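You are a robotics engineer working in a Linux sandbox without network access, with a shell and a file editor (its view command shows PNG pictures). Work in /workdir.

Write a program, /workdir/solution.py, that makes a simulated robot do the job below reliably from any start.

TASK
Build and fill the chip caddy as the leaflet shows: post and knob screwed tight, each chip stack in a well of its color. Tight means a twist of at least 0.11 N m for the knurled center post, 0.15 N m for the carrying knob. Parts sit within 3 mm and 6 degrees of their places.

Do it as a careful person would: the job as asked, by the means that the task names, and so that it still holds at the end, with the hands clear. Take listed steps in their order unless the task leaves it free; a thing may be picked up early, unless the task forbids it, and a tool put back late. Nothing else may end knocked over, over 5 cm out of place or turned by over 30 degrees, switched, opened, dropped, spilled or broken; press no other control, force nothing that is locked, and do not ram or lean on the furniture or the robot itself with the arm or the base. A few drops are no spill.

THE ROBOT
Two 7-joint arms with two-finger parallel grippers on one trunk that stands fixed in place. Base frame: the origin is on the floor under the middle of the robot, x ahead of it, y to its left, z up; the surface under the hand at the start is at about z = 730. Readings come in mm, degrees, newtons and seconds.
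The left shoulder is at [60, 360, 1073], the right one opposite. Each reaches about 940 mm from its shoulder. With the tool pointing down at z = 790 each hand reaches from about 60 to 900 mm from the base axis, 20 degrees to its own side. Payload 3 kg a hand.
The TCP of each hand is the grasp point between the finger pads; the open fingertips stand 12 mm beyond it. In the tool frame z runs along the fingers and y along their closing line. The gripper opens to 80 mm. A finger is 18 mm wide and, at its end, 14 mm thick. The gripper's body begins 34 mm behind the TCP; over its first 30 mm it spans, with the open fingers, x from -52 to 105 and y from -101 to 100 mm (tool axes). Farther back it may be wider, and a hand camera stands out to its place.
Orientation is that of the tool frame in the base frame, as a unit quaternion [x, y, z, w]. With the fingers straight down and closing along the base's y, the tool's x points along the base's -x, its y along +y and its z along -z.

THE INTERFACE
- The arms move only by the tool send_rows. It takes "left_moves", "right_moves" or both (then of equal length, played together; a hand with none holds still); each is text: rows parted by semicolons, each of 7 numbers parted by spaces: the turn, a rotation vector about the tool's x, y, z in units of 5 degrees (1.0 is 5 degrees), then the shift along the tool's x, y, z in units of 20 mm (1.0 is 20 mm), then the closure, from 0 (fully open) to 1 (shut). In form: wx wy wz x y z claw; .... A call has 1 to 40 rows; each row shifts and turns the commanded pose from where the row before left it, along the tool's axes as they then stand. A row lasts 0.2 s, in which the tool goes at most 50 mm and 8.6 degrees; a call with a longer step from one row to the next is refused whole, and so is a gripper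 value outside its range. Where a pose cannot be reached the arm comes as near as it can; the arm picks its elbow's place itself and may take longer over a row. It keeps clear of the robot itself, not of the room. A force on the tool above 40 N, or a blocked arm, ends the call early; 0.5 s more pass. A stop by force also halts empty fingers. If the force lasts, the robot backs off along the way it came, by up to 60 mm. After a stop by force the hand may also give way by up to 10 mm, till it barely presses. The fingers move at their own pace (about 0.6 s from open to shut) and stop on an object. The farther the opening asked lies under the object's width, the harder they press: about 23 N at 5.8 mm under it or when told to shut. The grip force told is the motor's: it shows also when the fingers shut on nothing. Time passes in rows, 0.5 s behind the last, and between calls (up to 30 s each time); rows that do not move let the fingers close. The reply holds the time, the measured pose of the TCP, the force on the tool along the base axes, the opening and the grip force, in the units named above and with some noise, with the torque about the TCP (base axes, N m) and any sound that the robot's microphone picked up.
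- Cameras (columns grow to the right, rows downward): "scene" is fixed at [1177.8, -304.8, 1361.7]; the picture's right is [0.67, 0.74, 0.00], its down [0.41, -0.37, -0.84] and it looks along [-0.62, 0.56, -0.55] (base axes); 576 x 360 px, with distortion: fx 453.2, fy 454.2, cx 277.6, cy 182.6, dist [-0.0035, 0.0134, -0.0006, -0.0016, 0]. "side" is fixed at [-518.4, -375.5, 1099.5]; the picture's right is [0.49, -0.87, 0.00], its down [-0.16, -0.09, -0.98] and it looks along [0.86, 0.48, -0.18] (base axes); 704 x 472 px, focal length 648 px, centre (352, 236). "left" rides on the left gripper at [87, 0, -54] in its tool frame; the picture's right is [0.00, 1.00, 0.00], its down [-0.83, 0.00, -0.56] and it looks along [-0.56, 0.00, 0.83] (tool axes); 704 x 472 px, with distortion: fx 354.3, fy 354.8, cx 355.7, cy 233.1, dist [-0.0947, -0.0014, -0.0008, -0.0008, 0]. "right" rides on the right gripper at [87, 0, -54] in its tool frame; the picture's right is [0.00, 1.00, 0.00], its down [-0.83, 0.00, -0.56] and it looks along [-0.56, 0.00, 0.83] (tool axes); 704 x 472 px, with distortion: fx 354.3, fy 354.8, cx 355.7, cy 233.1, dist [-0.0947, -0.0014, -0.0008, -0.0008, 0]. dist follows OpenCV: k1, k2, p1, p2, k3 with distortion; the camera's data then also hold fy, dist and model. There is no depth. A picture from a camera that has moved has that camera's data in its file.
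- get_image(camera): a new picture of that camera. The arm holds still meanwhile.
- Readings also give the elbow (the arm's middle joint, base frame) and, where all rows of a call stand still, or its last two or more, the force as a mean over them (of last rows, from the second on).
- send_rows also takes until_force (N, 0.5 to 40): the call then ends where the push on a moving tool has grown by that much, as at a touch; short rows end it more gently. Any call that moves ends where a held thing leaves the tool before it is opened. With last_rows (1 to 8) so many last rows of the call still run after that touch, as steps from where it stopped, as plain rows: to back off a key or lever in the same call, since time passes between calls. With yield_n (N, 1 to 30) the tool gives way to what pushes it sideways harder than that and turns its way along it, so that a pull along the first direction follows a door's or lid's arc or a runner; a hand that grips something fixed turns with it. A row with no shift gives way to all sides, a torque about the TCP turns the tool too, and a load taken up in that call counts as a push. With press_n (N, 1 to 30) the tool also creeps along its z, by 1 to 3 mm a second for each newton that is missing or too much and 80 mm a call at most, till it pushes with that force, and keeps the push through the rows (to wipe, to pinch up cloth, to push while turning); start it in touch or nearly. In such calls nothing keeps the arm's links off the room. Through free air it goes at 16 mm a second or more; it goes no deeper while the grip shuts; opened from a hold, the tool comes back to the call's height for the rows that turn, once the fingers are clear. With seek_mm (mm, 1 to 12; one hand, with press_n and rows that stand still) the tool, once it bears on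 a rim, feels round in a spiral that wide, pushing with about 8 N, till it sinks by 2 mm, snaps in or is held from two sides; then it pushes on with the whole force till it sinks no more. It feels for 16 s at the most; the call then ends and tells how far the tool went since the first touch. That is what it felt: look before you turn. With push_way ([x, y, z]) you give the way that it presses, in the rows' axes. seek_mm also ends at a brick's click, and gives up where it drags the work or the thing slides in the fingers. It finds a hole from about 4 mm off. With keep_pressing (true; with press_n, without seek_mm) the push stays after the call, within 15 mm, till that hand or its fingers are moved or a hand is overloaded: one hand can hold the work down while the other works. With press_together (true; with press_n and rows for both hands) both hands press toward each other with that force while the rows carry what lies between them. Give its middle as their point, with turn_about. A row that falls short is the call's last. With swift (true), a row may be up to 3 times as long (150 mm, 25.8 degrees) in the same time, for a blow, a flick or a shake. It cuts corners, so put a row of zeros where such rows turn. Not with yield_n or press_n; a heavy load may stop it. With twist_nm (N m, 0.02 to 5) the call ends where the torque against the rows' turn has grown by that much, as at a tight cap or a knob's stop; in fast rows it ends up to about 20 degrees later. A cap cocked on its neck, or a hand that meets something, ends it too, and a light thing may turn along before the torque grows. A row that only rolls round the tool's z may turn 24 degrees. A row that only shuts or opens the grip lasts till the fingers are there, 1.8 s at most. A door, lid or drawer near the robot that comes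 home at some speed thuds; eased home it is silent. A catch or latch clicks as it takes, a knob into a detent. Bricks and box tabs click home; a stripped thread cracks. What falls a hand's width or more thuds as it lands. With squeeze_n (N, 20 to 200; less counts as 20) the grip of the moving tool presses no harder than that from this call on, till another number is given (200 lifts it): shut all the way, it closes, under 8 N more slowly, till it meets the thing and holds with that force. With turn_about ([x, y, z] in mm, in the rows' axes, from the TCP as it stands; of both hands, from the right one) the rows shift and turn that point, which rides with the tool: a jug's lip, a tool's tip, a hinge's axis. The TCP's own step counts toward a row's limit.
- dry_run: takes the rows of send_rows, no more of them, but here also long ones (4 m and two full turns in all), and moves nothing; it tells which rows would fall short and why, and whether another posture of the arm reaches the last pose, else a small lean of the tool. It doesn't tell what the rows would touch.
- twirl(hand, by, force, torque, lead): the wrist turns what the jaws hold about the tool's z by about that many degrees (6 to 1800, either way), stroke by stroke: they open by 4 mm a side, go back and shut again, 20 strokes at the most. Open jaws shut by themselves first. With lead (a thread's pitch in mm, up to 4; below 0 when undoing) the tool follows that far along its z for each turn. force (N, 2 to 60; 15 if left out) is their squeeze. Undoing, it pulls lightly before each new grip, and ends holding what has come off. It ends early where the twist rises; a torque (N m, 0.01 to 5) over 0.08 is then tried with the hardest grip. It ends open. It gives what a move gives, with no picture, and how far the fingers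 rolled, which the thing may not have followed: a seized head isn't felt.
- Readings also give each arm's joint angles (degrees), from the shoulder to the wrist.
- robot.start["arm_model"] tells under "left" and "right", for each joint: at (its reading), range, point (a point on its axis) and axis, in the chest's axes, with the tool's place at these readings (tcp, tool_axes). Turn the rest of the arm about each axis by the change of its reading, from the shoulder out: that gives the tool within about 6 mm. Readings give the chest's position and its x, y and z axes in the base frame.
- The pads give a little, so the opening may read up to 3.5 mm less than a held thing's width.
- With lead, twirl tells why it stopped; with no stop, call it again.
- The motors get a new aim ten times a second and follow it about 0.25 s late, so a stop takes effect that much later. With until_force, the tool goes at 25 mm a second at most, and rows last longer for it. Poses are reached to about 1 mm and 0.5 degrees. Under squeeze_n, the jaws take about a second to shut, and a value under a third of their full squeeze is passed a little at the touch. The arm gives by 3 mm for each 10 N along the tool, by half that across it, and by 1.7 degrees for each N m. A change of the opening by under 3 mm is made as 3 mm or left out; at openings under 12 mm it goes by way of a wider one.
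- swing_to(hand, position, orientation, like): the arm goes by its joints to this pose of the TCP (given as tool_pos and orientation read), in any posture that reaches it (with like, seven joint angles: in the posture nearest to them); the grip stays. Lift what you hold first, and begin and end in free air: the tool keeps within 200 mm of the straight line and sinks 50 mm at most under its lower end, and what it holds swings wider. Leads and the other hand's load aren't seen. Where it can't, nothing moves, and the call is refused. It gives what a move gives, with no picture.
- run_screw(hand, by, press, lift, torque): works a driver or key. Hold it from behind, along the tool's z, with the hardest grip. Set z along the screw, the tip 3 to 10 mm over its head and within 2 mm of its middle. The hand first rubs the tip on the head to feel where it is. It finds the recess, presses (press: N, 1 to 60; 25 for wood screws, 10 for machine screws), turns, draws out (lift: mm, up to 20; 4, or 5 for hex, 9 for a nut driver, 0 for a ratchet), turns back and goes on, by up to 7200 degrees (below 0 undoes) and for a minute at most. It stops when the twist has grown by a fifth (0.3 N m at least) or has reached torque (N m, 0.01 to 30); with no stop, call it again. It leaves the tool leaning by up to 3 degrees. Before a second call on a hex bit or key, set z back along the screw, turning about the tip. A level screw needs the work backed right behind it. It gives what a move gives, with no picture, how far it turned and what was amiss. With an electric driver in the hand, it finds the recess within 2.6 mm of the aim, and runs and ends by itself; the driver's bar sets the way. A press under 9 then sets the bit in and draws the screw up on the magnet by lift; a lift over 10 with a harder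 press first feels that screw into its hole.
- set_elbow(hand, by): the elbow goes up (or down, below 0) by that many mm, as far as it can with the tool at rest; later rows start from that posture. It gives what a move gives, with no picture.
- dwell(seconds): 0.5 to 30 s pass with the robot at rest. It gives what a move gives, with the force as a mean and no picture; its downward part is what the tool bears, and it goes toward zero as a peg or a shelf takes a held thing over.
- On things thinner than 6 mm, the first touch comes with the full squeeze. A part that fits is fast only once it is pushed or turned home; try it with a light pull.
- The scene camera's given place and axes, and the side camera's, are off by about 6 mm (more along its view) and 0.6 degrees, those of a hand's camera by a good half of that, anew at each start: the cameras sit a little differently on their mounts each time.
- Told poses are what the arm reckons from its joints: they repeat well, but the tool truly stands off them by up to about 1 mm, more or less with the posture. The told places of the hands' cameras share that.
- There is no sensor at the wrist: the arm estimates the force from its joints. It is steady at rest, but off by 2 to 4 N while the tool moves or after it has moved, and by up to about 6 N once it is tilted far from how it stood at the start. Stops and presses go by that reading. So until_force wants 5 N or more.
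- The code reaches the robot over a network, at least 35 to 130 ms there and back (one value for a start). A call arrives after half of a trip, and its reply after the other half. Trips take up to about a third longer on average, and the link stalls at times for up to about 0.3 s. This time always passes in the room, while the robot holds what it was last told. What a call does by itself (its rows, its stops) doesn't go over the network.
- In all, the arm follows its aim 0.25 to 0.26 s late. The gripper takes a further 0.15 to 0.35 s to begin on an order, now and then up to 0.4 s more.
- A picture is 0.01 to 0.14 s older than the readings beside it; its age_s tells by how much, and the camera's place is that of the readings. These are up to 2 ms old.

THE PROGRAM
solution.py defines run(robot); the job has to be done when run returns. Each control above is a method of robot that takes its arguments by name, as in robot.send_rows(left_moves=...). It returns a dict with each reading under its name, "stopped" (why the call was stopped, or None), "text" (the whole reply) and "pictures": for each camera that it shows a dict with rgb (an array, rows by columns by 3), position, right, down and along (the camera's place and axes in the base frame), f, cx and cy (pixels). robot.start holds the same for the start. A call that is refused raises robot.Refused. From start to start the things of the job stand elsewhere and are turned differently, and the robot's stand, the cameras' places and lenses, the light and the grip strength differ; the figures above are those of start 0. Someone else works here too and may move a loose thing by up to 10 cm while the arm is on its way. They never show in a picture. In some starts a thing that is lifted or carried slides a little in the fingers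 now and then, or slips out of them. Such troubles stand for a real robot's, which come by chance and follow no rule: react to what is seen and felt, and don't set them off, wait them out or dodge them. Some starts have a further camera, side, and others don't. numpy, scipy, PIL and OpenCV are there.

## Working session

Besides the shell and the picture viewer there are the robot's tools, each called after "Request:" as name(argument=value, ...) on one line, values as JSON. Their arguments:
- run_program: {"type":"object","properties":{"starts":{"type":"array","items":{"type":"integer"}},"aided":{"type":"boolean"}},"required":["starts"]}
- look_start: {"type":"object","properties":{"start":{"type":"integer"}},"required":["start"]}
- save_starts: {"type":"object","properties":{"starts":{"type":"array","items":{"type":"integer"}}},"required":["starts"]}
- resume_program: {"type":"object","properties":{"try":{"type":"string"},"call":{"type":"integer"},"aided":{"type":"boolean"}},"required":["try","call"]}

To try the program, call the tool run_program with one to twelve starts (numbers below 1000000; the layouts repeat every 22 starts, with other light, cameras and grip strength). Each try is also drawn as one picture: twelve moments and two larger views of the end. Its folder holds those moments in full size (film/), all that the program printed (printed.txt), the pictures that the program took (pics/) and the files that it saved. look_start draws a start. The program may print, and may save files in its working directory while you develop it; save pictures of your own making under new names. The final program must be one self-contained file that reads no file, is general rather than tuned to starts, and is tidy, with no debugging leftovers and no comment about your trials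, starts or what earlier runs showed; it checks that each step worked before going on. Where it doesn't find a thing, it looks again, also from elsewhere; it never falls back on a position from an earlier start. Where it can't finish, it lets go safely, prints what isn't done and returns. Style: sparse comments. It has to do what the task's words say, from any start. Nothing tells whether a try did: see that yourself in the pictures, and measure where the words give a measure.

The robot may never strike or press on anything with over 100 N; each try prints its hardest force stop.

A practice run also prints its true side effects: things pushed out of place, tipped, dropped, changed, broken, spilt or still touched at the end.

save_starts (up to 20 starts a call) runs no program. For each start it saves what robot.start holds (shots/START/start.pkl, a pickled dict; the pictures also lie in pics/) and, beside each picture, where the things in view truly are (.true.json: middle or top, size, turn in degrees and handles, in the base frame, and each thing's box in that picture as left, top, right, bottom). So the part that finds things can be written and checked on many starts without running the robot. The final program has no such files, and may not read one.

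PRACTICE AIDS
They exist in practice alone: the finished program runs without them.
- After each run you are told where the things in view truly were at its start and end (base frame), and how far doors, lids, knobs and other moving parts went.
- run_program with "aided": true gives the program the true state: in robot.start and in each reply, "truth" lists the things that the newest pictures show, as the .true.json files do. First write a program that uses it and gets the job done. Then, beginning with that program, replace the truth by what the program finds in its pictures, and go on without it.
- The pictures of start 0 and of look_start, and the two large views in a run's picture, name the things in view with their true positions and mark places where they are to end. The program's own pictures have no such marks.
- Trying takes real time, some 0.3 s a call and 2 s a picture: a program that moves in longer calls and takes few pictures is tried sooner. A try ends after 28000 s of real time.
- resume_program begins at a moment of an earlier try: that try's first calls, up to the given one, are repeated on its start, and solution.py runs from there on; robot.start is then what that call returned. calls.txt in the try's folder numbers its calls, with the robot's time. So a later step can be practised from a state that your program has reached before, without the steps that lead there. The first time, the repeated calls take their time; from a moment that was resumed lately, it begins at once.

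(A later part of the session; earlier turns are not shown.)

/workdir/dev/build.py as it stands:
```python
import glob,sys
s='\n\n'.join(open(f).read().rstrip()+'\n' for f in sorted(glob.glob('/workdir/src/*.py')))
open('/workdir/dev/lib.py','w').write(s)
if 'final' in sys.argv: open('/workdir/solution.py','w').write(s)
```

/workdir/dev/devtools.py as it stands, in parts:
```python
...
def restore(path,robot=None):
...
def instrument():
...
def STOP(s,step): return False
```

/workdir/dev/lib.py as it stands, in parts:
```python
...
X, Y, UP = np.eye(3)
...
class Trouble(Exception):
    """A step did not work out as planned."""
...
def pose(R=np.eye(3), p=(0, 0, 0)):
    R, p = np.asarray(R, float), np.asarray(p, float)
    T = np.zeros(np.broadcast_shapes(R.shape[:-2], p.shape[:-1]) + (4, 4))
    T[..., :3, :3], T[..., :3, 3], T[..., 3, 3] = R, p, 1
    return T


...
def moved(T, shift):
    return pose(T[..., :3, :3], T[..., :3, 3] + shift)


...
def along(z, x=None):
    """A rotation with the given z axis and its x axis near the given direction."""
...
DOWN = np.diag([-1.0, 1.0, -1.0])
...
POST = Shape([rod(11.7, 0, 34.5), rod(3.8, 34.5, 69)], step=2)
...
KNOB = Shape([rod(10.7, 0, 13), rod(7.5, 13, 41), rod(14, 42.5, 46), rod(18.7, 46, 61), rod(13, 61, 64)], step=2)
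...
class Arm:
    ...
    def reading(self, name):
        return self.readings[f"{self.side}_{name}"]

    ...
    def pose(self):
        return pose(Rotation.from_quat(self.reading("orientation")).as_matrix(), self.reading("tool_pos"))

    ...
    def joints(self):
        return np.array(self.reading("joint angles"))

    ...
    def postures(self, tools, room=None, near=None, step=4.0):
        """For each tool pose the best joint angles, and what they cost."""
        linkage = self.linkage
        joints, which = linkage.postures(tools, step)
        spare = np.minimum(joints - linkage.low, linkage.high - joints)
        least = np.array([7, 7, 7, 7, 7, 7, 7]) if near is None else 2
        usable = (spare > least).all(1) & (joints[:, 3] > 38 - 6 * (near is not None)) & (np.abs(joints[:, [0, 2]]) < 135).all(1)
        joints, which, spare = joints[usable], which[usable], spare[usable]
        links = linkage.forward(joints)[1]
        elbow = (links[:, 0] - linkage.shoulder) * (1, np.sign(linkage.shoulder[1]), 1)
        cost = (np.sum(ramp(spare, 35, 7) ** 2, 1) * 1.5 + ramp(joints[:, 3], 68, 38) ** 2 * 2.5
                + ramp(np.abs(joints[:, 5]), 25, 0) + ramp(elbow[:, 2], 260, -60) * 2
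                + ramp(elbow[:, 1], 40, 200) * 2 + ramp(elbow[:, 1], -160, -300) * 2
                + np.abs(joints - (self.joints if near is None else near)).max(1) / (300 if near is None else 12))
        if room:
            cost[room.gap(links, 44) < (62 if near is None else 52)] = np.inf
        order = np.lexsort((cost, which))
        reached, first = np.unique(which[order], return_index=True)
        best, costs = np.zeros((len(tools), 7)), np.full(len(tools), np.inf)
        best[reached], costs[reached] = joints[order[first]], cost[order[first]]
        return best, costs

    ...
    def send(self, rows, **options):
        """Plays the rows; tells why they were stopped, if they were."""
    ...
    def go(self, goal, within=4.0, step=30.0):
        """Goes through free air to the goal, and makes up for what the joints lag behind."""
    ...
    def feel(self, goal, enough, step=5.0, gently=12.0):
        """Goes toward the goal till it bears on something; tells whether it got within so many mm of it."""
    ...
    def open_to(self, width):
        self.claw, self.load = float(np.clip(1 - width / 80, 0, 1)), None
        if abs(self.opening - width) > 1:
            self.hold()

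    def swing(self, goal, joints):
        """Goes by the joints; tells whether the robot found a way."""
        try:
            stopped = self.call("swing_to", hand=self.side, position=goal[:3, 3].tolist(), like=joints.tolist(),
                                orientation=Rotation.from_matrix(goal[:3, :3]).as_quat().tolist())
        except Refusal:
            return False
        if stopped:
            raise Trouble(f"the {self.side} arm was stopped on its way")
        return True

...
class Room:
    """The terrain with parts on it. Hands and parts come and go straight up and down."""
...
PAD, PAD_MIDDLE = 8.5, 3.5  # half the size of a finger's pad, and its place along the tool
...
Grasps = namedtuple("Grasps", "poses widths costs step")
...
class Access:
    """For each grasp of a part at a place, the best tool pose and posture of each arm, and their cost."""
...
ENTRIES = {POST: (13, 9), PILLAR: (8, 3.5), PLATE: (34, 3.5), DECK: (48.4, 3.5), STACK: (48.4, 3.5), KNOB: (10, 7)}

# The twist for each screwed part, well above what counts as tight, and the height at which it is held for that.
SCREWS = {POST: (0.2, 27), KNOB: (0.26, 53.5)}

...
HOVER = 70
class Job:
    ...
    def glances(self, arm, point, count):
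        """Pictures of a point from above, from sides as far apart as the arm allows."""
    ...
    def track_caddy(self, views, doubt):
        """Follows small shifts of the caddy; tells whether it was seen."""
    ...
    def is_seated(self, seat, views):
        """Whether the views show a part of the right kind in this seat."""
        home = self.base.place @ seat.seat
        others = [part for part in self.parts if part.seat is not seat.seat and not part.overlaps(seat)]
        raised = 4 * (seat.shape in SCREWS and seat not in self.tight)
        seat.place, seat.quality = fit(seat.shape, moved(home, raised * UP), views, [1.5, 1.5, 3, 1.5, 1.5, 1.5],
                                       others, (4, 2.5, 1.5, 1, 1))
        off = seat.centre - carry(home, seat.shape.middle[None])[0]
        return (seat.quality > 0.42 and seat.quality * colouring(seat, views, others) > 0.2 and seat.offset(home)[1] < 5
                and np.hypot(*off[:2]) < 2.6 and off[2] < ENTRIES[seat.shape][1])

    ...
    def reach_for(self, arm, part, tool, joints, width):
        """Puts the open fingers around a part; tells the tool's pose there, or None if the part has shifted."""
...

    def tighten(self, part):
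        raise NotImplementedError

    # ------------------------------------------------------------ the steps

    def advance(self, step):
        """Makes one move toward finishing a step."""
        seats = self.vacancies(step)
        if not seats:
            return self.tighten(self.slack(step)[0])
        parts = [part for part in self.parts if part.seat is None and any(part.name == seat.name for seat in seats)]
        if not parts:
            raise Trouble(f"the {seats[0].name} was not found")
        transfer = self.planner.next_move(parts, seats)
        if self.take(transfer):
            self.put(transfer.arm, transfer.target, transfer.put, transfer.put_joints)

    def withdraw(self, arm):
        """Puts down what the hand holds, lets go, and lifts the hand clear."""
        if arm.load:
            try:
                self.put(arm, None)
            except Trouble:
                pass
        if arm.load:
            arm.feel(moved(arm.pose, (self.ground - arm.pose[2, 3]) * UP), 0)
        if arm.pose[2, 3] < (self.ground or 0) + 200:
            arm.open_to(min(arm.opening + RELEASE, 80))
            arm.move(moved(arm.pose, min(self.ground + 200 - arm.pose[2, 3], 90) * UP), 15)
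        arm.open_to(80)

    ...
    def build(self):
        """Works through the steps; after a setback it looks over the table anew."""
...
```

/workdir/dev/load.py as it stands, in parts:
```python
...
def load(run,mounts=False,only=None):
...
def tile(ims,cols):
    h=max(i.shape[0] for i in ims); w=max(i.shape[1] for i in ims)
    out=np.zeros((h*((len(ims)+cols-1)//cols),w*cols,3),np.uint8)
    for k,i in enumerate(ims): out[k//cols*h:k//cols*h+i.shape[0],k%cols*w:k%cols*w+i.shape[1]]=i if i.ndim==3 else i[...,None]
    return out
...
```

Request:
resume_program(try="016_start22", call=77)

```text
start 22: the program ran to its end; ended at 207 s after 48 calls; force stops 0; side effects: none; picture: runs/019_start22/film.png
truly, at the start (base frame, mm): caddy base middle [588.0, 255.0, 755.0], turned 0.0 degrees; brass pillar middle [779.0, 6.0, 755.0], turned 14.0 degrees; brass pillar middle [650.0, 22.0, 764.0], turned 4.0 degrees; brass pillar middle [740.0, 20.0, 764.0], turned -178.0 degrees; brass pillar middle [743.0, 82.0, 764.0], turned 49.0 degrees; guide plate middle [370.0, 127.0, 751.0], turned 0.0 degrees; white chip stack middle [852.0, 267.0, 780.0], turned -54.0 degrees; red chip stack middle [751.0, 343.0, 780.0], turned 47.0 degrees; green chip stack middle [855.0, 96.0, 780.0], turned 84.0 degrees; blue chip stack middle [751.0, 199.0, 780.0], turned 141.0 degrees; white chip stack middle [751.0, 127.0, 780.0], turned -172.0 degrees; red chip stack middle [824.0, 199.0, 780.0], turned -125.0 degrees; green chip stack middle [751.0, 271.0, 780.0], turned -78.0 degrees; blue chip stack middle [857.0, 367.0, 780.0], turned -3.0 degrees; purple card deck middle [295.0, 358.0, 783.0], turned 157.0 degrees; purple card deck middle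 [411.0, 320.0, 783.0], turned 0.0 degrees
truly, at the end (base frame, mm): caddy base middle [586.0, 255.0, 755.0], turned 1.0 degrees; brass pillar middle [779.0, 6.0, 755.0], turned 14.0 degrees; brass pillar middle [650.0, 22.0, 764.0], turned 3.0 degrees; brass pillar middle [740.0, 20.0, 764.0], turned -178.0 degrees; brass pillar middle [743.0, 82.0, 764.0], turned 49.0 degrees; guide plate middle [370.0, 127.0, 751.0], turned 0.0 degrees; white chip stack middle [852.0, 267.0, 780.0], turned -54.0 degrees; red chip stack middle [751.0, 343.0, 780.0], turned 47.0 degrees; green chip stack middle [855.0, 96.0, 780.0], turned 84.0 degrees; blue chip stack middle [751.0, 199.0, 780.0], turned 141.0 degrees; white chip stack middle [751.0, 127.0, 780.0], turned -172.0 degrees; red chip stack middle [824.0, 199.0, 780.0], turned -125.0 degrees; green chip stack middle [751.0, 271.0, 780.0], turned -78.0 degrees; blue chip stack middle [857.0, 367.0, 780.0], turned -3.0 degrees; purple card deck middle [295.0, 358.0, 783.0], turned 157.0 degrees; purple card deck middle [411.0, 320.0, 783.0], turned 0.0 degrees
[587.  254.3 759.4  -0.   -0.    1.2] [587.  254.3 761.7  -0.5  -0.    1.2]
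```

```bash
cd /workdir; grep -v dwell runs/019_start22/log.txt | cut -c1-200 | grep -v "shut T\|back T"
```

```text
 78 l send_ n1  t136 p=[586.  254.  803.2] F=[-1.1, -0.6, -0.5] w=33.5/0.1   (1s)
  >> MEAN -0.020 sd 0.000 q7 -106.6
 80 l send_ n8  t140 p=[585.5 253.7 803.6] F=[0.7, 0.8, 0.2] w=33.5/0.1   (3s)
 81 l send_ n1  t141 p=[586.  253.6 803.5] F=[1.0, -1.3, 0.5] w=23.2/21.2   (3s)
 82 l send_ n16 {'twist_nm': 0.2, 'press_n': 8} t145 p=[587.1 253.8 802.4] F=[0.2, -0.4, 7.3] w=23.2/21.0   (14s)
  >> rolled None T [0.14, 0.13, -0.08] q [ -25.9   31.9   34.4  127.1  -36.4   30.6 -151.9] z 802.4
 83 l send_ n1  t146 p=[587.1 253.8 802.4] F=[0.7, -1.2, -2.0] w=33.2/0.2   (3s)
 84 l send_ n1  t147 p=[585.8 253.3 802.6] F=[1.1, -0.8, -0.2] w=33.2/0.1   (1s)
 85 l send_ n1  t148 p=[587.1 254.1 803.4] F=[1.4, -1.1, -1.3] w=33.2/0.2   (2s)
 86 l send_ n11  t151 p=[587.8 254.6 803.3] F=[-0.8, -1.1, -0.9] w=33.2/0.0   (3s)
 87 l send_ n1  t152 p=[587.3 254.6 803.3] F=[-2.2, -1.9, -2.2] w=23.2/21.0   (2s)
 88 l send_ n16 {'twist_nm': 0.2, 'press_n': 8} t158 p=[586.1 253.9 802.5] F=[-6.2, 0.9, 8.0] w=23.2/20.8   (19s)
  >> rolled None T [0.06, 0.25, -0.07] q [ -26.8   32.3   35.4  127.   -37.3   31.4 -149.2] z 802.5
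 89 l send_ n1  t159 p=[586.1 253.9 802.5] F=[1.1, 0.0, -0.4] w=33.2/0.0   (4s)
 90 l send_ n1  t160 p=[587.7 254.5 803.7] F=[-0.3, -0.6, 1.0] w=33.2/0.1   (1s)
 91 l send_ n1  t160 p=[585.9 253.5 802.8] F=[-0.3, -0.9, 0.1] w=33.2/0.0   (1s)
 92 l send_ n1  t161 p=[586.6 254.3 803.5] F=[1.0, 0.0, -0.6] w=33.2/0.0   (1s)
 93 l send_ n10  t164 p=[585.7 254.2 803.1] F=[0.6, -0.7, -0.6] w=33.2/0.0   (3s)
 94 l send_ n1  t165 p=[585.8 253.9 803.4] F=[0.6, -1.1, 0.1] w=23.2/21.2   (2s)
 95 l send_ n16 {'twist_nm': 0.2, 'press_n': 8} t168 p=[586.7 254.3 801.9] F=[0.8, 3.3, 7.7] w=23.0/20.0   (19s)
  >> rolled None T [-0.01, 0.24, 0.02] q [ -27.6   32.6   36.1  126.9  -38.7   31.5 -149.4] z 801.9
 96 l send_ n1  t170 p=[586.7 254.3 801.8] F=[1.6, 0.6, 0.5] w=32.9/0.1   (4s)
 97 l send_ n1  t171 p=[586.1 253.7 802.8] F=[-1.0, -1.3, -1.2] w=32.9/0.1   (1s)
 98 l send_ n1  t171 p=[586.5 254.4 803. ] F=[-2.0, -0.9, -1.1] w=32.9/0.0   (1s)
 99 l send_ n1  t172 p=[586.4 254.4 802.1] F=[-1.2, -1.0, -1.7] w=32.9/0.1   (1s)
 100 l send_ n10  t175 p=[586.9 254.8 802.5] F=[-2.0, -0.8, 1.2] w=32.9/0.0   (3s)
 101 l send_ n1  t176 p=[586.7 254.7 802.4] F=[-0.6, -0.7, -0.5] w=23.0/20.7   (3s)
 102 l send_ n16 {'twist_nm': 0.2, 'press_n': 8} t180 p=[586.3 254.3 800.9] F=[-3.7, 1.6, 7.8] w=23.0/21.2   (24s)
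  >> rolled None T [-0.04, -0.03, 0.01] q [ -28.3   33.1   36.8  126.7  -39.4   32.  -149.6] z 800.9
 103 l send_ n1  t182 p=[586.3 254.3 801. ] F=[0.0, -0.1, 0.3] w=32.9/0.1   (4s)
 104 l send_ n1  t183 p=[586.3 254.3 802.2] F=[-0.6, 0.7, 1.1] w=32.9/0.0   (1s)
 105 l send_ n1  t183 p=[586.1 254.4 801.2] F=[0.6, 1.1, 1.4] w=32.9/0.0   (1s)
 106 l send_ n10  t186 p=[587.1 254.9 801.3] F=[0.5, -1.2, -0.4] w=32.9/0.0   (3s)
 107 l send_ n1  t187 p=[586.7 254.6 801.3] F=[-1.1, -0.3, 0.0] w=23.0/20.4   (2s)
 108 l send_ n16 {'twist_nm': 0.2, 'press_n': 8} t190 p=[586.5 253.8 800. ] F=[-1.0, -3.4, 1.4] w=23.0/21.3 stopped in row 10 (left hand): the torque grew by the amount asked; the com  (14s)
  >> rolled stopped in row 10 (left hand): the torque grew by the amount asked; the commanded pose is now the measured one T [0.1, 0.02, 0.11] q [ -5.6  27.2  15.5 128.5 -17.2  26.3 -45.4] z 800.0
  >> MEAN 0.140 sd 0.000 q7 -45.4
 110 l send_ n2 {'press_n': 8} t192 p=[586.6 253.8 799.9] F=[-2.9, 1.1, 5.9] w=23.0/21.1   (4s)
  >> more T [-0.02, 0.18, 0.18] q [ -6.4  27.3  16.2 128.5 -18.   26.4 -48.6] z 799.9
  >> MEAN 0.150 sd 0.000 q7 -48.6
 112 l send_ n2 {'press_n': 8} t194 p=[586.7 253.6 799.8] F=[-4.1, 0.1, 7.7] w=23.0/20.9   (3s)
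  >> more T [-0.06, 0.16, 0.28] q [ -7.2  27.5  16.9 128.4 -18.8  26.5 -51.9] z 799.8
  >> MEAN 0.280 sd 0.000 q7 -51.9
 114 l send_ n2 {'press_n': 8} t196 p=[586.9 253.2 799.7] F=[-6.2, -2.1, 7.9] w=23.2/20.3   (3s)
  >> more T [0.09, 0.21, 0.3] q [ -8.   27.7  17.7 128.2 -19.5  26.6 -55.3] z 799.7
  >> MEAN 0.290 sd 0.000 q7 -55.3
 116 l send_ n2 {'press_n': 8} t198 p=[586.9 253.1 799.4] F=[-2.3, -2.5, 7.4] w=23.5/21.3   (3s)
  >> more T [-0.03, 0.19, 0.26] q [ -8.9  27.8  18.5 128.4 -20.4  26.2 -59. ] z 799.4
  >> MEAN 0.240 sd 0.000 q7 -59.0
 118 l send_ n2 {'press_n': 8} t200 p=[587.  253.2 799.1] F=[-4.4, -3.2, 8.7] w=23.5/21.3   (3s)
  >> more T [0.07, 0.05, 0.21] q [ -9.6  28.   19.2 128.2 -21.3  26.6 -62.4] z 799.1
  >> MEAN 0.220 sd 0.000 q7 -62.4
 120 l send_ n1  t202 p=[587.1 253.2 799.2] F=[-0.3, -0.8, 1.0] w=33.5/0.0   (4s)
  >> MEAN 0.040 sd 0.000 q7 -62.4
 122 l send_ n3  t204 p=[586.6 254.8 864.7] F=[-0.5, -1.2, -1.7] w=33.5/0.1   (2s)
 123 l send_ n1  t205 p=[586.9 252.6 869.7] F=[1.2, -1.1, 0.3] w=33.5/0.0   (1s)
 124 l send_ n1  t207 p=[586.9 252.5 869.9] F=[0.8, -0.2, 0.0] w=79.9/0.1   (2s)
 125 l pic
   caddy base True q0.84 col0.58 c=[587.  254.3 755.9] tilt0.0 moved=[0.5 0.6 0. ] 0.0deg err=[ 0.   0.7 -0.9]
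   seated post True q0.83 col0.69 c=[587.  254.6 796.2] tilt0.5 moved=[-0.   0.2  2.3] 0.5deg err=
```

```bash
cd /workdir
python3 - <<'E'
import re
p='/workdir/src/70_job.py'; s=open(p).read()
s=s.replace('''# The twist for each screwed part, well above what counts as tight, and the height at which it is held for that.
SCREWS = {POST: (0.2, 27), KNOB: (0.26, 53.5)}''','''# The twist in N m for each screwed part, with a margin over what counts as tight, and where and how wide it is held.
SCREWS = {POST: (0.16, 38, 23.4), KNOB: (0.2, 53.5, 37.4)}''')
s=s.replace('''    def tighten(self, part):
        raise NotImplementedError
''','''    def tighten(self, part):
        """Screws down a part that sits on its thread."""
        least, height, width = SCREWS[part.shape]
        grasps = Grasps(pose(DOWN, (0, 0, height + PAD_MIDDLE))[None], np.array([width]), np.zeros(1), 15)
        room = Room(self.terrain, [other for other in self.parts if other is not part])
        ways = Access(part, room, self.arms, True, grasps).ways
        arm = min(ways, key=lambda arm: ways[arm][0][0])
        (cost,), (tool,), (joints,) = ways[arm]
        if not np.isfinite(cost):
            raise Trouble(f"there is no room to turn the {part.name}")
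        tool = self.reach_for(arm, part, tool, joints, width)
        if tool is None:
            return
        tool = pose(along(-UP, tool[:3, 0]), tool[:3, 3])
        if part.shape is POST:
            # The palm has to clear the post's shaft, or it would turn the post back between strokes.
            arm.feel(moved(tool, -11 * UP), 0)
            tool[2, 3] = arm.pose[2, 3] + 2.5
        twist = arm.screw(tool, least)
        arm.go(moved(arm.pose, HOVER * UP), step=15)
        arm.open_to(80)
        if twist < least:
            raise Trouble(f"the {part.name} did not get tight")
        self.tight.append(part)
        views = self.glances(arm, part.centre, 3)
        if not (self.track_caddy(views, 6) and self.is_seated(part, views)):
            self.tight.remove(part)
            raise Trouble(f"the {part.name} is not down on its seat")
        print(f"The {part.name} is tight at {twist:.2f} N m.")
''')
s=s.replace('''                and np.hypot(*off[:2]) < 2.6 and off[2] < ENTRIES[seat.shape][1])''','''                and np.hypot(*off[:2]) < 2.6 and off[2] < 2.9 + 1.5 * raised)''')
s=s.replace("raised = 4 * (seat.shape in SCREWS and seat not in self.tight)","raised = 4 * (seat.shape in SCREWS and seat not in self.tight)")
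open(p,'w').write(s)
p='/workdir/src/40_arm.py'; s=open(p).read()
s=s.replace('''        least = np.array([7, 7, 7, 7, 7, 7, 7]) if near is None else 2
        usable = (spare > least).all(1) & (joints[:, 3] > 38 - 6 * (near is not None)) & (np.abs(joints[:, [0, 2]]) < 135).all(1)
''','''        margin = 7 if near is None else 2
        usable = (spare > margin).all(1) & (joints[:, 3] > 31 + margin) & (np.abs(joints[:, [0, 2]]) < 135).all(1)
''')
s=s.replace('''    def swing(self, goal, joints):''','''    def roll(self, by, step, **options):
        count = int(abs(by) / step) + 1
        return self.send(np.tile((0, 0, by / count / 5, 0, 0, 0), (count, 1)), **options)

    def screw(self, tool, least):
        """Turns what stands between the fingers, stroke by stroke, till it bears a twist; tells that twist."""
        width = self.opening
        for _ in range(12):
            self.go(tool, within=1)
            self.roll(max(self.joints[6] - self.linkage.high[6] + 30, -260), 23)
            self.open_to(0)
            # The push keeps the base from turning along.
            seated = self.roll(min(self.joints[6] - self.linkage.low[6] - 30, 240), 15, press_n=8, twist_nm=0.15)
            if seated:
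                self.roll(16, 2.1, press_n=10, twist_nm=least)
            tool, twist = moved(self.pose, 0.4 * UP), self.reading("torque")[2]
            self.open_to(width)
            twist -= self.reading("torque")[2]
            self.send(np.array([(0, 0, 0, 0, 0, -3.2 / 20)]))
            if seated and twist > least:
                return twist
        return 0.0

    def swing(self, goal, joints):''')
open(p,'w').write(s)
E
python3 dev/build.py
cat > solution.py <<'E'
import sys; sys.path.insert(0,'/workdir/dev')
import lib, devtools as D
from lib import *
def run(robot):
    D.instrument(); D.MAXSET[0]=1
    job=D.restore('/workdir/runs/014_start22/ck71.pkl',robot)
    try: job.build()
    except D.Stop: print('stopped')
E
cp solution.py dev/resume_t.py; python3 -c "
import pickle;s=pickle.load(open('shots/0/start.pkl','rb'))
for k in('left','right'): print(s['arm_model'][k]['range'],s['arm_model'][k]['axis'][6],s['arm_model'][k]['tool_axes'][2])"
```

```text
[[-164.0, 164.0], [-99.0, 99.0], [-164.0, 164.0], [6.0, 174.0], [-164.0, 164.0], [-33.0, 179.0], [-209.0, 119.0]] [-0.0006, 0.0, 1.0] [0.0006, 0.0, -1.0]
[[-164.0, 164.0], [-99.0, 99.0], [-164.0, 164.0], [6.0, 174.0], [-164.0, 164.0], [-33.0, 179.0], [-209.0, 119.0]] [0.0004, -0.0005, -1.0] [0.0004, -0.0005, -1.0]
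```

Request:
resume_program(try="014_start22", call=71)

```text
start 22: the program ran to its end; ended at 455 s after 238 calls; force stops 0; side effects: none; picture: runs/020_start22/film.png
truly, at the start (base frame, mm): caddy base middle [588.0, 255.0, 755.0], turned 0.0 degrees; brass pillar middle [779.0, 6.0, 755.0], turned 14.0 degrees; brass pillar middle [650.0, 22.0, 764.0], turned 4.0 degrees; brass pillar middle [740.0, 20.0, 764.0], turned -178.0 degrees; brass pillar middle [743.0, 82.0, 764.0], turned 49.0 degrees; guide plate middle [370.0, 127.0, 751.0], turned 0.0 degrees; white chip stack middle [852.0, 267.0, 780.0], turned -54.0 degrees; red chip stack middle [751.0, 343.0, 780.0], turned 47.0 degrees; green chip stack middle [855.0, 96.0, 780.0], turned 84.0 degrees; blue chip stack middle [751.0, 199.0, 780.0], turned 141.0 degrees; white chip stack middle [751.0, 127.0, 780.0], turned -172.0 degrees; red chip stack middle [824.0, 199.0, 780.0], turned -125.0 degrees; green chip stack middle [751.0, 271.0, 780.0], turned -78.0 degrees; blue chip stack middle [857.0, 367.0, 780.0], turned -3.0 degrees; purple card deck middle [295.0, 358.0, 783.0], turned 157.0 degrees; purple card deck middle [411.0, 320.0, 783.0], turned 0.0 degrees
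truly, at the end (base frame, mm): caddy base middle [587.0, 255.0, 755.0], turned 13.0 degrees; brass pillar middle [779.0, 6.0, 755.0], turned 14.0 degrees; brass pillar middle [664.0, 310.0, 778.0], turned -155.0 degrees; brass pillar middle [642.0, 177.0, 778.0], turned -126.0 degrees; brass pillar middle [743.0, 82.0, 764.0], turned 49.0 degrees; guide plate middle [370.0, 127.0, 751.0], turned 0.0 degrees; white chip stack middle [852.0, 267.0, 780.0], turned -54.0 degrees; red chip stack middle [751.0, 343.0, 780.0], turned 47.0 degrees; green chip stack middle [855.0, 96.0, 780.0], turned 84.0 degrees; blue chip stack middle [751.0, 199.0, 780.0], turned 141.0 degrees; white chip stack middle [751.0, 127.0, 780.0], turned -172.0 degrees; red chip stack middle [824.0, 199.0, 780.0], turned -125.0 degrees; green chip stack middle [751.0, 271.0, 780.0], turned -78.0 degrees; blue chip stack middle [857.0, 367.0, 780.0], turned -3.0 degrees; purple card deck middle [295.0, 358.0, 783.0], turned 157.0 degrees; purple card deck middle [411.0, 320.0, 783.0], turned 0.0 degrees
Setback: the post did not get tight.
The post is tight at 0.18 N m.
Setback: the white stack is no longer where it was.
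stopped
```

```bash
cd /workdir; cat > dev/lg.sh <<'E'
#!/bin/bash
# lg.sh RUN [from] [to]: compact log
awk -v a=${2:-0} -v b=${3:-99999} '{ if ($1 ~ /^[0-9]+$/) n=$1; if (n>=a && n<=b) print }' /workdir/runs/$1*/log.txt | grep -v " pic$" | sed -e 's/stopped in row \([0-9]*\) ([a-z]* hand): /STOP\1 /' -e 's/the force on the tool changed by as much.*(/touch (/' -e "s/{'until_force': 6}/U/" -e 's/send_ //' -e 's/  */ /g' | cut -c1-${W:-170}
E
chmod +x dev/lg.sh; dev/lg.sh 020 0 175 | grep -v "n1 t.*w=3[23]" | head -90
```

```text
CHECKPOINT 71 clock 1
 72 l n2 t125 p=[577. 248.5 911.2] F=[-1.2, -0.1, -0.2] w=79.9/0.0 (1s)
 73 l swing n0 t128 p=[586.6 253.9 911.4] F=[0.6, -1.3, -1.2] w=79.9/0.2 (4s)
 74 l n2 t129 p=[586.4 254. 876.9] F=[-1.5, -0.4, 0.1] w=79.9/0.0 (1s)
 there post True q0.78 col0.70 c=[587.3 254. 799.4] tilt0.2 moved=[ 0.8 0.2 -0.6] 0.3deg err=
 77 l n20 U t135 p=[586.8 253.6 805.4] F=[-1.4, 0.5, -0.6] w=33.5/0.0 (6s)
 78 l n7 U t137 p=[586.9 254.1 801. ] F=[-0.7, -0.4, 1.8] w=33.5/0.0 STOP5 touch (3s)
 79 l n4 U t138 p=[587.4 253.7 800.7] F=[-1.3, -0.4, 1.3] w=33.5/0.0 STOP3 touch (3s)
 81 l n9 t141 p=[587. 254.4 803.5] F=[0.4, -1.4, -0.2] w=33.5/0.0 (3s)
 82 l n1 t142 p=[587. 253.9 803.5] F=[-1.1, -1.1, 0.2] w=23.5/20.9 (2s)
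 83 l n17 {'press_n': 8, 'twist_nm': 0.15} t146 p=[586.5 253.6 802.5] F=[-1.5, 0.0, 5.7] w=23.5/20.8 (15s)
 87 l n11 t152 p=[586.9 253.8 803.2] F=[-0.7, 0.7, 0.2] w=33.5/0.0 (3s)
 88 l n1 t154 p=[587. 253.6 802.8] F=[0.7, 1.1, 1.0] w=23.2/21.0 (2s)
 89 l n16 {'press_n': 8, 'twist_nm': 0.15} t158 p=[587. 253.8 801.7] F=[-2.8, 1.9, 6.4] w=23.2/20.8 (13s)
 93 l n11 t163 p=[587. 254.5 802.8] F=[0.6, -0.8, 0.0] w=33.2/0.0 (3s)
 94 l n1 t164 p=[586.9 254. 802.9] F=[0.7, -1.7, 1.2] w=23.0/20.6 (2s)
 95 l n16 {'press_n': 8, 'twist_nm': 0.15} t168 p=[586.4 253.8 801.5] F=[-2.3, 0.2, 8.7] w=23.0/21.3 (19s)
 96 l n1 t170 p=[586.4 253.8 801.5] F=[0.3, -0.6, 0.6] w=34.0/0.1 (5s)
 97 l n1 t171 p=[586.4 253.8 801.5] F=[0.3, -0.6, 0.6] w=34.0/0.1 (1s)
 98 l n1 t171 p=[586.4 253.7 802.7] F=[0.1, -1.6, -0.7] w=34.0/0.1 (1s)
 99 l n11 t174 p=[587.2 254.2 802.3] F=[-0.1, -0.3, -0.8] w=34.0/0.1 (3s)
 100 l n1 t175 p=[586.9 254.1 802.3] F=[-1.1, -0.4, -0.3] w=23.0/21.4 (2s)
 101 l n16 {'press_n': 8, 'twist_nm': 0.15} t180 p=[586.6 253.4 801.3] F=[0.5, -0.1, -1.4] w=23.0/21.0 STOP16 the torque grew by the amount asked; the com (26s)
 102 l n8 {'press_n': 10, 'twist_nm': 0.16} t183 p=[586.6 253.5 801.2] F=[-2.9, -0.4, 10.3] w=23.0/20.8 (9s)
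 103 l n1 t184 p=[586.6 253.6 801.2] F=[0.4, -1.1, 0.6] w=34.0/0.0 (3s)
 104 l n1 t185 p=[586.7 253.6 799.9] F=[0.2, -2.8, 0.7] w=34.0/0.0 (1s)
 105 l n1 t186 p=[586.5 253.9 801.4] F=[2.4, -0.5, -0.7] w=34.0/0.1 (1s)
 106 l n10 t188 p=[586.6 253.8 802.1] F=[1.2, -0.3, 0.9] w=34.0/0.0 (3s)
 107 l n1 t189 p=[586.8 253.7 802.1] F=[0.8, -1.5, 1.4] w=23.5/21.0 (2s)
 108 l n16 {'press_n': 8, 'twist_nm': 0.15} t192 p=[587.2 253.9 800. ] F=[0.2, -1.2, -0.4] w=23.0/20.9 STOP12 the torque grew by the amount asked; the com (14s)
 109 l n8 {'press_n': 10, 'twist_nm': 0.16} t193 p=[587.1 253.9 799.7] F=[-0.4, -1.4, -1.1] w=23.0/20.6 STOP3 the torque grew by the amount asked; the comm (5s)
 110 l n1 t194 p=[587.2 253.9 799.7] F=[-0.4, -0.9, -1.1] w=34.0/0.0 (2s)
 111 l n1 t195 p=[587.2 254.1 802.4] F=[0.2, 0.2, -1.3] w=34.0/0.1 (1s)
 112 l n1 t196 p=[587.2 253.9 800.5] F=[0.1, -0.5, -0.6] w=34.0/0.1 (1s)
 113 l n8 t198 p=[587.3 253.6 800.7] F=[0.8, -0.2, -0.8] w=34.0/0.1 (3s)
 114 l n1 t199 p=[587.1 253.5 800.6] F=[0.6, 0.5, -2.3] w=23.5/20.9 (2s)
 115 l n17 {'press_n': 8, 'twist_nm': 0.15} t200 p=[586.9 253.7 799. ] F=[-2.2, -1.1, 0.0] w=23.0/21.1 STOP2 the torque grew by the amount asked; the comm (3s)
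 116 l n8 {'press_n': 10, 'twist_nm': 0.16} t202 p=[587. 253.8 798.8] F=[-2.2, -1.1, 1.5] w=23.0/20.7 STOP5 the torque grew by the amount asked; the comm (8s)
 117 l n1 t203 p=[587. 253.8 798.8] F=[-1.0, -1.3, 0.7] w=34.0/0.0 (2s)
 118 l n1 t204 p=[586.6 253.8 802.1] F=[0.2, 0.6, 0.0] w=34.0/0.1 (1s)
 119 l n1 t205 p=[587.7 253.4 799. ] F=[-0.4, 0.5, 1.1] w=34.0/0.1 (1s)
 120 l n2 t206 p=[587.6 253.3 799. ] F=[0.3, -2.6, -0.1] w=34.0/0.1 (2s)
 121 l n1 t207 p=[587.3 253.4 798.9] F=[-1.5, -2.9, -1.0] w=23.0/21.3 (3s)
 122 l n17 {'press_n': 8, 'twist_nm': 0.15} t208 p=[587.3 253.5 798.2] F=[-0.9, -0.1, 1.0] w=23.2/20.9 STOP2 the torque grew by the amount asked; the comm (3s)
 123 l n8 {'press_n': 10, 'twist_nm': 0.16} t209 p=[587.2 253.2 798.1] F=[0.3, -2.4, -1.8] w=23.2/21.5 STOP2 the torque grew by the amount asked; the comm (3s)
 128 l n1 t213 p=[587.3 253.3 798.7] F=[0.2, -0.4, 0.2] w=23.2/21.2 (2s)
 129 l n17 {'press_n': 8, 'twist_nm': 0.15} t214 p=[587.1 253.5 797.6] F=[0.3, 1.7, -0.9] w=23.2/21.0 STOP2 the torque grew by the amount asked; the comm (4s)
 130 l n8 {'press_n': 10, 'twist_nm': 0.16} t215 p=[587. 253.4 797.3] F=[-1.7, -0.3, -2.9] w=23.5/20.8 STOP3 the torque grew by the amount asked; the comm (4s)
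 135 l n1 t220 p=[586.9 253.6 798.1] F=[1.9, -1.5, 0.7] w=23.0/21.3 (2s)
 136 l n17 {'press_n': 8, 'twist_nm': 0.15} t220 p=[586.9 254.1 797.7] F=[2.0, 2.3, 0.6] w=23.0/20.9 STOP2 the torque grew by the amount asked; the comm (3s)
 137 l n8 {'press_n': 10, 'twist_nm': 0.16} t221 p=[586.9 253.7 797.8] F=[-0.8, -0.6, 0.1] w=23.0/21.2 STOP2 the torque grew by the amount asked; the comm (3s)
 138 l n1 t222 p=[586.9 253.7 797.7] F=[-0.3, -0.4, -0.1] w=34.0/0.1 (2s)
 139 l n1 t223 p=[586.8 253.7 800.7] F=[-1.3, -1.5, -1.6] w=34.0/0.0 (1s)
 140 l n1 t224 p=[587. 253.7 798.6] F=[0.6, 0.0, -1.1] w=34.0/0.1 (1s)
 141 l n1 t225 p=[586.9 253.6 798.6] F=[-1.3, -1.2, 0.7] w=34.0/0.1 (1s)
 142 l n1 t226 p=[587. 253.6 798.6] F=[-0.9, -1.5, 0.4] w=23.0/21.2 (3s)
 143 l n17 {'press_n': 8, 'twist_nm': 0.15} t227 p=[586.5 253.7 797.8] F=[-1.5, 0.0, 0.1] w=23.0/20.9 STOP2 the torque grew by the amount asked; the comm (3s)
 144 l n8 {'press_n': 10, 'twist_nm': 0.16} t228 p=[586.4 253.6 797.6] F=[-0.2, -0.7, 0.7] w=23.0/20.2 STOP3 the torque grew by the amount asked; the comm (3s)
 145 l n1 t229 p=[586.4 253.6 797.6] F=[0.8, -1.1, 0.3] w=34.0/0.1 (2s)
 146 l n1 t230 p=[586.5 253.5 801.2] F=[-1.0, -0.6, -1.4] w=34.0/0.0 (1s)
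 147 l n1 t230 p=[586.6 253.5 798.4] F=[-1.2, 0.0, -1.0] w=34.0/0.0 (1s)
 148 l n1 t231 p=[586.7 253.7 798.2] F=[0.2, 1.2, 0.6] w=34.0/0.0 (1s)
 149 l n1 t232 p=[586.7 253.6 798.1] F=[-0.1, 1.2, 0.7] w=23.0/20.9 (2s)
 150 l n17 {'press_n': 8, 'twist_nm': 0.15} t233 p=[586.2 253.8 797.2] F=[-1.6, 0.2, 0.4] w=23.0/20.9 STOP2 the torque grew by the amount asked; the comm (3s)
 151 l n8 {'press_n': 10, 'twist_nm': 0.16} t234 p=[586.1 253.5 797.1] F=[-0.1, -0.2, 1.7] w=23.0/20.9 STOP2 the torque grew by the amount asked; the comm (3s)
 152 l n1 t235 p=[586.1 253.4 797.1] F=[1.3, 0.0, 1.1] w=34.0/0.0 (3s)
 153 l n1 t236 p=[586. 253.7 799.7] F=[-0.5, 0.5, 0.0] w=34.0/0.1 (1s)
 154 l n1 t237 p=[585.8 253.2 798.4] F=[0.1, 0.3, 1.0] w=34.0/0.0 (1s)
 155 l n1 t237 p=[586. 253.5 798.4] F=[0.1, -1.4, 0.4] w=34.0/0.1 (1s)
 156 l n1 t239 p=[586. 253.4 798.4] F=[0.4, -1.1, 0.6] w=23.0/21.1 (2s)
 157 l n17 {'press_n': 8, 'twist_nm': 0.15} t239 p=[585.7 253.4 798.1] F=[0.0, 3.4, 0.8] w=23.0/20.8 STOP2 the torque grew by the amount asked; the comm (3s)
 158 l n8 {'press_n': 10, 'twist_nm': 0.16} t240 p=[585.7 253. 798.1] F=[-1.3, -0.2, 0.6] w=23.0/21.0 STOP2 the torque grew by the amount asked; the comm (3s)
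 159 l n1 t241 p=[585.7 253. 798. ] F=[-1.4, -0.1, 0.7] w=34.0/0.0 (3s)
 160 l n1 t242 p=[586. 253.3 800.9] F=[-0.2, -1.6, 0.0] w=34.0/0.0 (1s)
 161 l n5 t244 p=[586.1 253.8 871.1] F=[0.5, 0.7, 0.4] w=34.0/0.1 (2s)
 162 l n1 t245 p=[586.2 253.8 871.2] F=[0.4, 0.7, 0.5] w=79.9/0.0 (2s)
TROUBLE the post did not get tight ['advance', 'tighten']
 163 l n4 t246 p=[586.3 253.2 931.3] F=[0.3, -0.9, 0.0] w=79.9/0.1 (2s)
 164 l swing n0 t249 p=[ 396.6 306.2 1033.9] F=[-0.4, 0.1, -0.7] w=79.9/0.2 (3s)
 166 l swing n0 t251 p=[ 396. 177.2 1034.1] F=[1.0, -1.6, -0.9] w=79.9/0.0 (3s)
 168 l swing n0 t254 p=[ 396.9 46.5 1033.6] F=[0.4, -1.6, 0.4] w=79.9/0.0 (4s)
 170 l swing n0 t256 p=[ 565.9 -43.7 1034.5] F=[0.8, -0.9, 0.9] w=79.9/0.1 (3s)
 172 l swing n0 t259 p=[ 566.8 75.1 1034. ] F=[1.9, -0.6, -0.6] w=79.9/0.0 (2s)
 174 l swing n0 t260 p=[ 566.4 196. 1034.4] F=[1.5, 1.0, -0.1] w=79.9/0.0 (2s)
```

```bash
cd /workdir; dev/lg.sh 020 210 999 | grep -v "swing" | W=150 head -120
```

```text
CHECKPOINT 210 clock 419
 there post True q0.84 col0.75 c=[586. 256.8 794.9] tilt1.0 moved=[ 0.1 0.4 -1.1] 0.7deg err=
 214 l n1 t329 p=[585.4 257. 871.5] F=[1.6, 2.1, -0.4] w=33.2/0.0 (2s)
 215 l n20 U t333 p=[586.2 256.2 801.2] F=[1.3, -0.6, 0.4] w=33.2/0.1 (4s)
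 216 l n7 U t335 p=[586.8 256.2 797. ] F=[0.0, -0.1, -0.3] w=33.2/0.0 STOP5 touch (3s)
 217 l n4 U t336 p=[586.6 256.4 797. ] F=[-0.1, -0.8, 0.6] w=33.2/0.1 STOP3 touch (3s)
 218 l n1 t337 p=[585.8 257.7 799.8] F=[-0.6, -1.5, 0.2] w=33.2/0.0 (1s)
 219 l n1 t338 p=[586.1 257.5 799.8] F=[-0.4, 1.7, 0.2] w=33.2/0.1 (1s)
 220 l n1 t339 p=[586.3 257.3 799.9] F=[0.1, 1.2, 0.5] w=23.5/21.2 (2s)
 221 l n17 {'press_n': 8, 'twist_nm': 0.15} t340 p=[586.1 257.2 799.3] F=[-2.0, -4.1, 0.2] w=23.0/20.8 STOP2 the torque grew by the amount asked; the comm (3s)
 222 l n8 {'press_n': 10, 'twist_nm': 0.16} t343 p=[586.4 257. 798.9] F=[1.0, -3.1, -0.3] w=23.0/21.1 STOP8 the torque grew by the amount asked; the comm (13s)
 223 l n1 t344 p=[586.5 257. 798.9] F=[0.9, -2.9, -0.3] w=32.9/0.1 (3s)
 224 l n1 t345 p=[586.3 256.8 801.4] F=[0.1, -0.7, 0.0] w=32.9/0.1 (1s)
 225 l n1 t346 p=[586.5 256.7 799.7] F=[0.7, -0.3, 2.0] w=32.9/0.1 (1s)
 226 l n1 t347 p=[586.6 257.2 799.6] F=[1.0, -0.7, -0.3] w=32.9/0.0 (1s)
 227 l n1 t348 p=[586.2 256.9 799.6] F=[0.2, -0.7, 1.4] w=23.5/21.0 (2s)
 228 l n17 {'press_n': 8, 'twist_nm': 0.15} t349 p=[588. 256.1 797.2] F=[-1.5, -0.9, 0.6] w=23.2/20.8 STOP5 the torque grew by the amount asked; the comm (6s)
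 229 l n8 {'press_n': 10, 'twist_nm': 0.16} t350 p=[588. 256.2 797.2] F=[-0.3, -0.3, 1.2] w=23.2/21.3 STOP2 the torque grew by the amount asked; the comm (3s)
 230 l n1 t351 p=[588. 256.1 797.2] F=[0.1, -0.6, 0.3] w=33.2/0.0 (2s)
 231 l n1 t352 p=[587.8 256.5 799.8] F=[-1.0, 0.0, -0.6] w=33.2/0.1 (1s)
 232 l n1 t353 p=[588.1 256.4 798. ] F=[-0.7, -1.0, 1.4] w=33.2/0.2 (1s)
 233 l n3 t354 p=[588.6 256.6 798. ] F=[-1.9, 1.1, 1.5] w=33.2/0.2 (2s)
 234 l n1 t355 p=[587.9 256.8 797.9] F=[-3.0, 0.9, 0.5] w=23.5/21.4 (3s)
 235 l n17 {'press_n': 8, 'twist_nm': 0.15} t356 p=[588.6 255.8 796.9] F=[-1.4, -0.6, 1.2] w=23.0/21.3 STOP2 the torque grew by the amount asked; the comm (3s)
 236 l n8 {'press_n': 10, 'twist_nm': 0.16} t357 p=[588.6 255.9 796.9] F=[-0.9, -0.4, 1.0] w=23.0/20.8 STOP2 the torque grew by the amount asked; the comm (2s)
 237 l n1 t358 p=[588.7 255.9 796.9] F=[-1.4, -0.4, 1.0] w=32.9/0.1 (2s)
 238 l n1 t359 p=[588.8 255.9 800.7] F=[-0.2, 0.8, -0.9] w=32.9/0.1 (1s)
 239 l n1 t359 p=[588.5 255.9 797.1] F=[0.0, -0.3, -0.1] w=32.9/0.0 (1s)
 240 l n1 t360 p=[588.4 256.3 797.1] F=[0.7, 0.1, -0.7] w=32.9/0.1 (1s)
 241 l n1 t361 p=[588.1 256. 797.1] F=[-1.0, 0.9, 0.3] w=23.5/20.7 (2s)
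 242 l n17 {'press_n': 8, 'twist_nm': 0.15} t362 p=[588.1 256.1 797.1] F=[-0.9, 1.0, 0.2] w=23.5/21.3 STOP2 the torque grew by the amount asked; the comm (4s)
 243 l n8 {'press_n': 10, 'twist_nm': 0.16} t363 p=[588.1 256.2 797.1] F=[-0.1, -1.6, 1.6] w=23.5/21.1 STOP2 the torque grew by the amount asked; the comm (3s)
 244 l n1 t364 p=[588. 256.2 797.1] F=[0.2, -2.0, 0.2] w=33.5/0.0 (3s)
 245 l n1 t365 p=[588. 256.2 800.1] F=[-0.3, -1.0, 0.1] w=33.5/0.0 (2s)
 246 l n1 t366 p=[588. 256.2 797.7] F=[-1.2, 0.3, -0.1] w=33.5/0.0 (1s)
 247 l n1 t366 p=[588.1 256.4 797.7] F=[-1.0, -0.3, 2.1] w=33.5/0.1 (1s)
 248 l n1 t368 p=[587.9 256.3 797.7] F=[-0.7, 0.3, 1.4] w=23.5/21.3 (2s)
 249 l n17 {'press_n': 8, 'twist_nm': 0.15} t368 p=[588. 255.7 797.4] F=[-1.3, -0.5, 0.1] w=23.5/21.1 STOP2 the torque grew by the amount asked; the comm (3s)
 250 l n8 {'press_n': 10, 'twist_nm': 0.16} t370 p=[588.1 255.7 797.1] F=[-0.2, -1.4, -0.8] w=23.5/20.4 STOP3 the torque grew by the amount asked; the comm (4s)
 251 l n1 t371 p=[588.1 255.7 797.1] F=[0.5, -1.1, -0.9] w=33.5/0.1 (3s)
 252 l n1 t371 p=[588.3 255.7 800.1] F=[-0.2, -2.2, -0.8] w=33.5/0.0 (2s)
 253 l n1 t372 p=[588.2 255.5 797.7] F=[0.1, -0.5, 1.5] w=33.5/0.0 (1s)
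 254 l n1 t373 p=[588.2 255.8 797.7] F=[-0.9, -0.4, -0.3] w=33.5/0.1 (1s)
 255 l n1 t374 p=[588. 255.7 797.7] F=[-0.9, 0.4, -0.2] w=23.5/20.8 (2s)
 256 l n17 {'press_n': 8, 'twist_nm': 0.15} t375 p=[587.9 255.1 797.2] F=[-0.6, -1.0, -1.7] w=23.5/21.0 STOP2 the torque grew by the amount asked; the comm (3s)
 257 l n8 {'press_n': 10, 'twist_nm': 0.16} t378 p=[588.5 255.2 797.1] F=[-0.6, -2.1, 7.2] w=23.0/21.0 (8s)
 258 l n1 t379 p=[588.5 255.2 797.2] F=[0.4, -1.0, -1.2] w=32.9/0.0 (5s)
 259 l n1 t380 p=[588.1 255.5 797.2] F=[1.3, -2.7, 1.2] w=32.9/0.0 (2s)
 260 l n5 t382 p=[588.4 256.1 865.3] F=[-0.3, 0.4, -1.2] w=32.9/0.0 (2s)
 261 l n1 t383 p=[588.4 256. 865.9] F=[0.4, 0.1, -1.3] w=79.9/0.0 (2s)
 caddy base True q0.74 col0.46 c=[587.3 253.5 756.1] tilt0.0 moved=[ 1.3 -2.7 -0.4] 0.0deg err=[-0.3 1.5 -1.1]
 seated post True q0.78 col0.83 c=[587.4 253.5 795. ] tilt0.2 moved=[ 0.1 -0. 0.9] 0.2deg err=
CHECKPOINT 267 clock 580
TAKE pillar [649.9 22. 765.6] tilt0 left cost2.0 lean0 h30 tilts 0/0 -> seat [665. 308.2 777.1]
 269 l n1 t396 p=[650.2 22.7 843.8] F=[0.6, 1.3, 0.9] w=79.9/0.1 (1s)
 there pillar True q0.82 col0.91 c=[650.9 19.9 765.6] tilt0.0 moved=[ 1. -2.1 0. ] 0.0deg err=[-0.9 2.1 -1.6]
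 271 l n1 t398 p=[650.5 19.9 843.5] F=[1.0, -1.6, 0.3] w=23.5/0.0 (2s)
 272 l n20 U t403 p=[650.6 19.2 771.9] F=[1.3, -1.5, -0.1] w=23.5/0.1 (5s)
 273 l n1 t404 p=[650.6 19. 772.1] F=[1.6, -1.6, 0.3] w=13.2/20.3 (3s)
 274 l n4 t405 p=[650.7 20. 807.9] F=[0.2, -0.1, -1.6] w=13.2/21.1 (3s)
 load pillar True q0.80 col0.90 c=[649.5 21. 800.1] tilt1.9 moved=[-1.4 0.1 -1.3] 1.8deg err=[ 0.5 1. -36.1]
 276 l n7 t408 p=[ 649.9 20.1 1000.6] F=[-0.2, -1.6, -1.5] w=13.2/20.7 (4s)
 278 l n10 t414 p=[665.4 307.9 813.7] F=[-0.9, 1.1, -1.6] w=13.2/20.9 (5s)
 load pillar True q0.82 col0.78 c=[665.9 308.1 806. ] tilt1.5 moved=[-0.4 0.3 0. ] 0.3deg err=[ 77.1 -226.1 -42. ]
 caddy base True q0.77 col0.56 c=[587.2 253.9 755.8] tilt0.0 moved=[-0.1 0.4 -0.3] 0.0deg err=[-0.2 1.1 -0.8]
 280 l n1 t416 p=[664.1 308.8 797.2] F=[0.4, -1.9, 0.5] w=13.2/21.6 (2s)
 281 l n11 U t418 p=[664.3 308.3 786.3] F=[-0.6, -1.6, 1.5] w=13.2/21.2 STOP10 touch (7s)
 LOWER True off=[ 0.2 -0.2 1.9]
 282 l n1 t419 p=[663.4 309. 786.3] F=[0.4, -1.8, 1.3] w=19.2/0.1 (2s)
 283 l n5 t421 p=[663.1 308.5 855.8] F=[-0.2, 0.0, 0.4] w=19.2/0.0 (2s)
 284 l n1 t422 p=[663.2 308.5 855.9] F=[-0.2, -0.1, 0.4] w=79.9/0.1 (2s)
 caddy base True q0.79 col0.57 c=[587.4 254.1 755.7] tilt0.0 moved=[ 0.2 0.1 -0.2] 0.0deg err=[-0.4 0.9 -0.7]
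 seated pillar True q0.66 col0.46 c=[665.7 309. 776.5] tilt0.6 moved=[ 0.7 0.2 -0.2] 0.6deg err=[ 77.3 -227. -12.5]
CHECKPOINT 285 clock 638
TAKE pillar [740.3 19.7 765.6] tilt0 left cost2.4 lean0 h30 tilts 0/0 -> seat [642.1 176.4 776.7]
 286 l n1 t424 p=[663.2 308.8 881.5] F=[-0.7, -0.7, -0.6] w=79.9/0.0 (2s)
 288 l n2 t428 p=[740.9 20.7 843.8] F=[-0.9, 0.9, 0.8] w=79.9/0.1 (1s)
 there pillar True q0.85 col0.93 c=[739.4 20. 765.6] tilt0.0 moved=[-0.9 0.3 0. ] 0.0deg err=[ 0.6 -0. -1.6]
 290 l n1 t429 p=[739.2 19.2 842.8] F=[0.8, -0.2, -0.1] w=24.0/0.0 (2s)
 291 l n20 U t434 p=[738.9 19.3 773.4] F=[-0.1, -0.7, 0.2] w=24.0/0.0 (5s)
 292 l n1 t435 p=[738.9 19.3 773.5] F=[-0.1, -0.7, 0.3] w=13.2/21.0 (3s)
 293 l n4 t437 p=[739.5 18.9 808.6] F=[-0.6, 0.0, -0.1] w=13.2/20.8 (4s)
 load pillar True q0.88 col0.92 c=[739.6 18.8 799.5] tilt1.6 moved=[-0.4 -0.8 -1.2] 1.7deg err=[ 0.4 1.2 -35.5]
 295 l n2 t438 p=[739.2 18.9 856.2] F=[-0.3, -1.4, -0.4] w=13.2/20.6 (2s)
 297 l n3 t442 p=[642.4 176.3 812. ] F=[-1.0, 1.0, -0.4] w=13.2/21.1 (2s)
 load pillar True q0.88 col0.84 c=[643. 176.5 802.9] tilt2.0 moved=[ 0.1 0.1 -0.2] 0.5deg err=[100. -94.5 -38.9]
 caddy base True q0.79 col0.44 c=[587.1 254. 756. ] tilt0.0 moved=[-0.3 -0.1 0.3] 0.0deg err=[-0.1 1. -1. ]
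 299 l n1 t443 p=[642.1 175.7 798.7] F=[-0.5, -3.2, 0.2] w=13.2/21.5 (1s)
 300 l n1 t443 p=[641.2 176.5 797.2] F=[1.2, -1.3, -0.2] w=13.2/21.8 (1s)
 301 l n10 U t446 p=[642.2 175.6 787.8] F=[0.6, -2.0, -0.8] w=13.2/21.1 STOP10 touch (7s)
 LOWER True off=[ 0.7 -0.4 1.7]
 302 l n1 t447 p=[641.2 176.4 788. ] F=[0.7, -1.8, 0.1] w=19.2/0.0 (3s)
 303 l n5 t449 p=[641.4 175.7 857.6] F=[-0.5, 1.6, -2.5] w=19.2/0.0 (3s)
 304 l n1 t450 p=[641.5 175.6 857.6] F=[-0.6, 1.5, -2.2] w=79.9/0.0 (2s)
 caddy base True q0.71 col0.43 c=[587. 253.8 756.1] tilt0.0 moved=[-0.1 -0.1 0.1] 0.0deg err=[-0. 1.2 -1.1]
 seated pillar True q0.73 col0.73 c=[642. 176.3 776.9] tilt0.3 moved=[ 0.3 0.1 -0.2] 0.3deg err=[101. -94.3 -12.9]
CHECKPOINT 305 clock 692
TAKE pillar [743.3 81.3 765.6] tilt0 left cost3.2 lean30 h30 tilts 30/30 -> seat [532.3 331.5 777.1]
 306 l n1 t452 p=[641.2 175.9 881.1] F=[0.5, -2.6, 0.2] w=79.9/0.1 (2s)
 308 l n2 t455 p=[742.6 80.2 843.6] F=[-1.3, 0.4, 0.6] w=79.9/0.0 (1s)
 there pillar True q0.71 col0.87 c=[743.1 80.9 765.6] tilt0.0 moved=[-0.2 -0.3 0. ] 0.0deg err=[-0.1 1.1 -1.6]
TROUBLE the white stack is no longer where it was ['advance', 'take', 'reach_for', 'check_surroundings']
```

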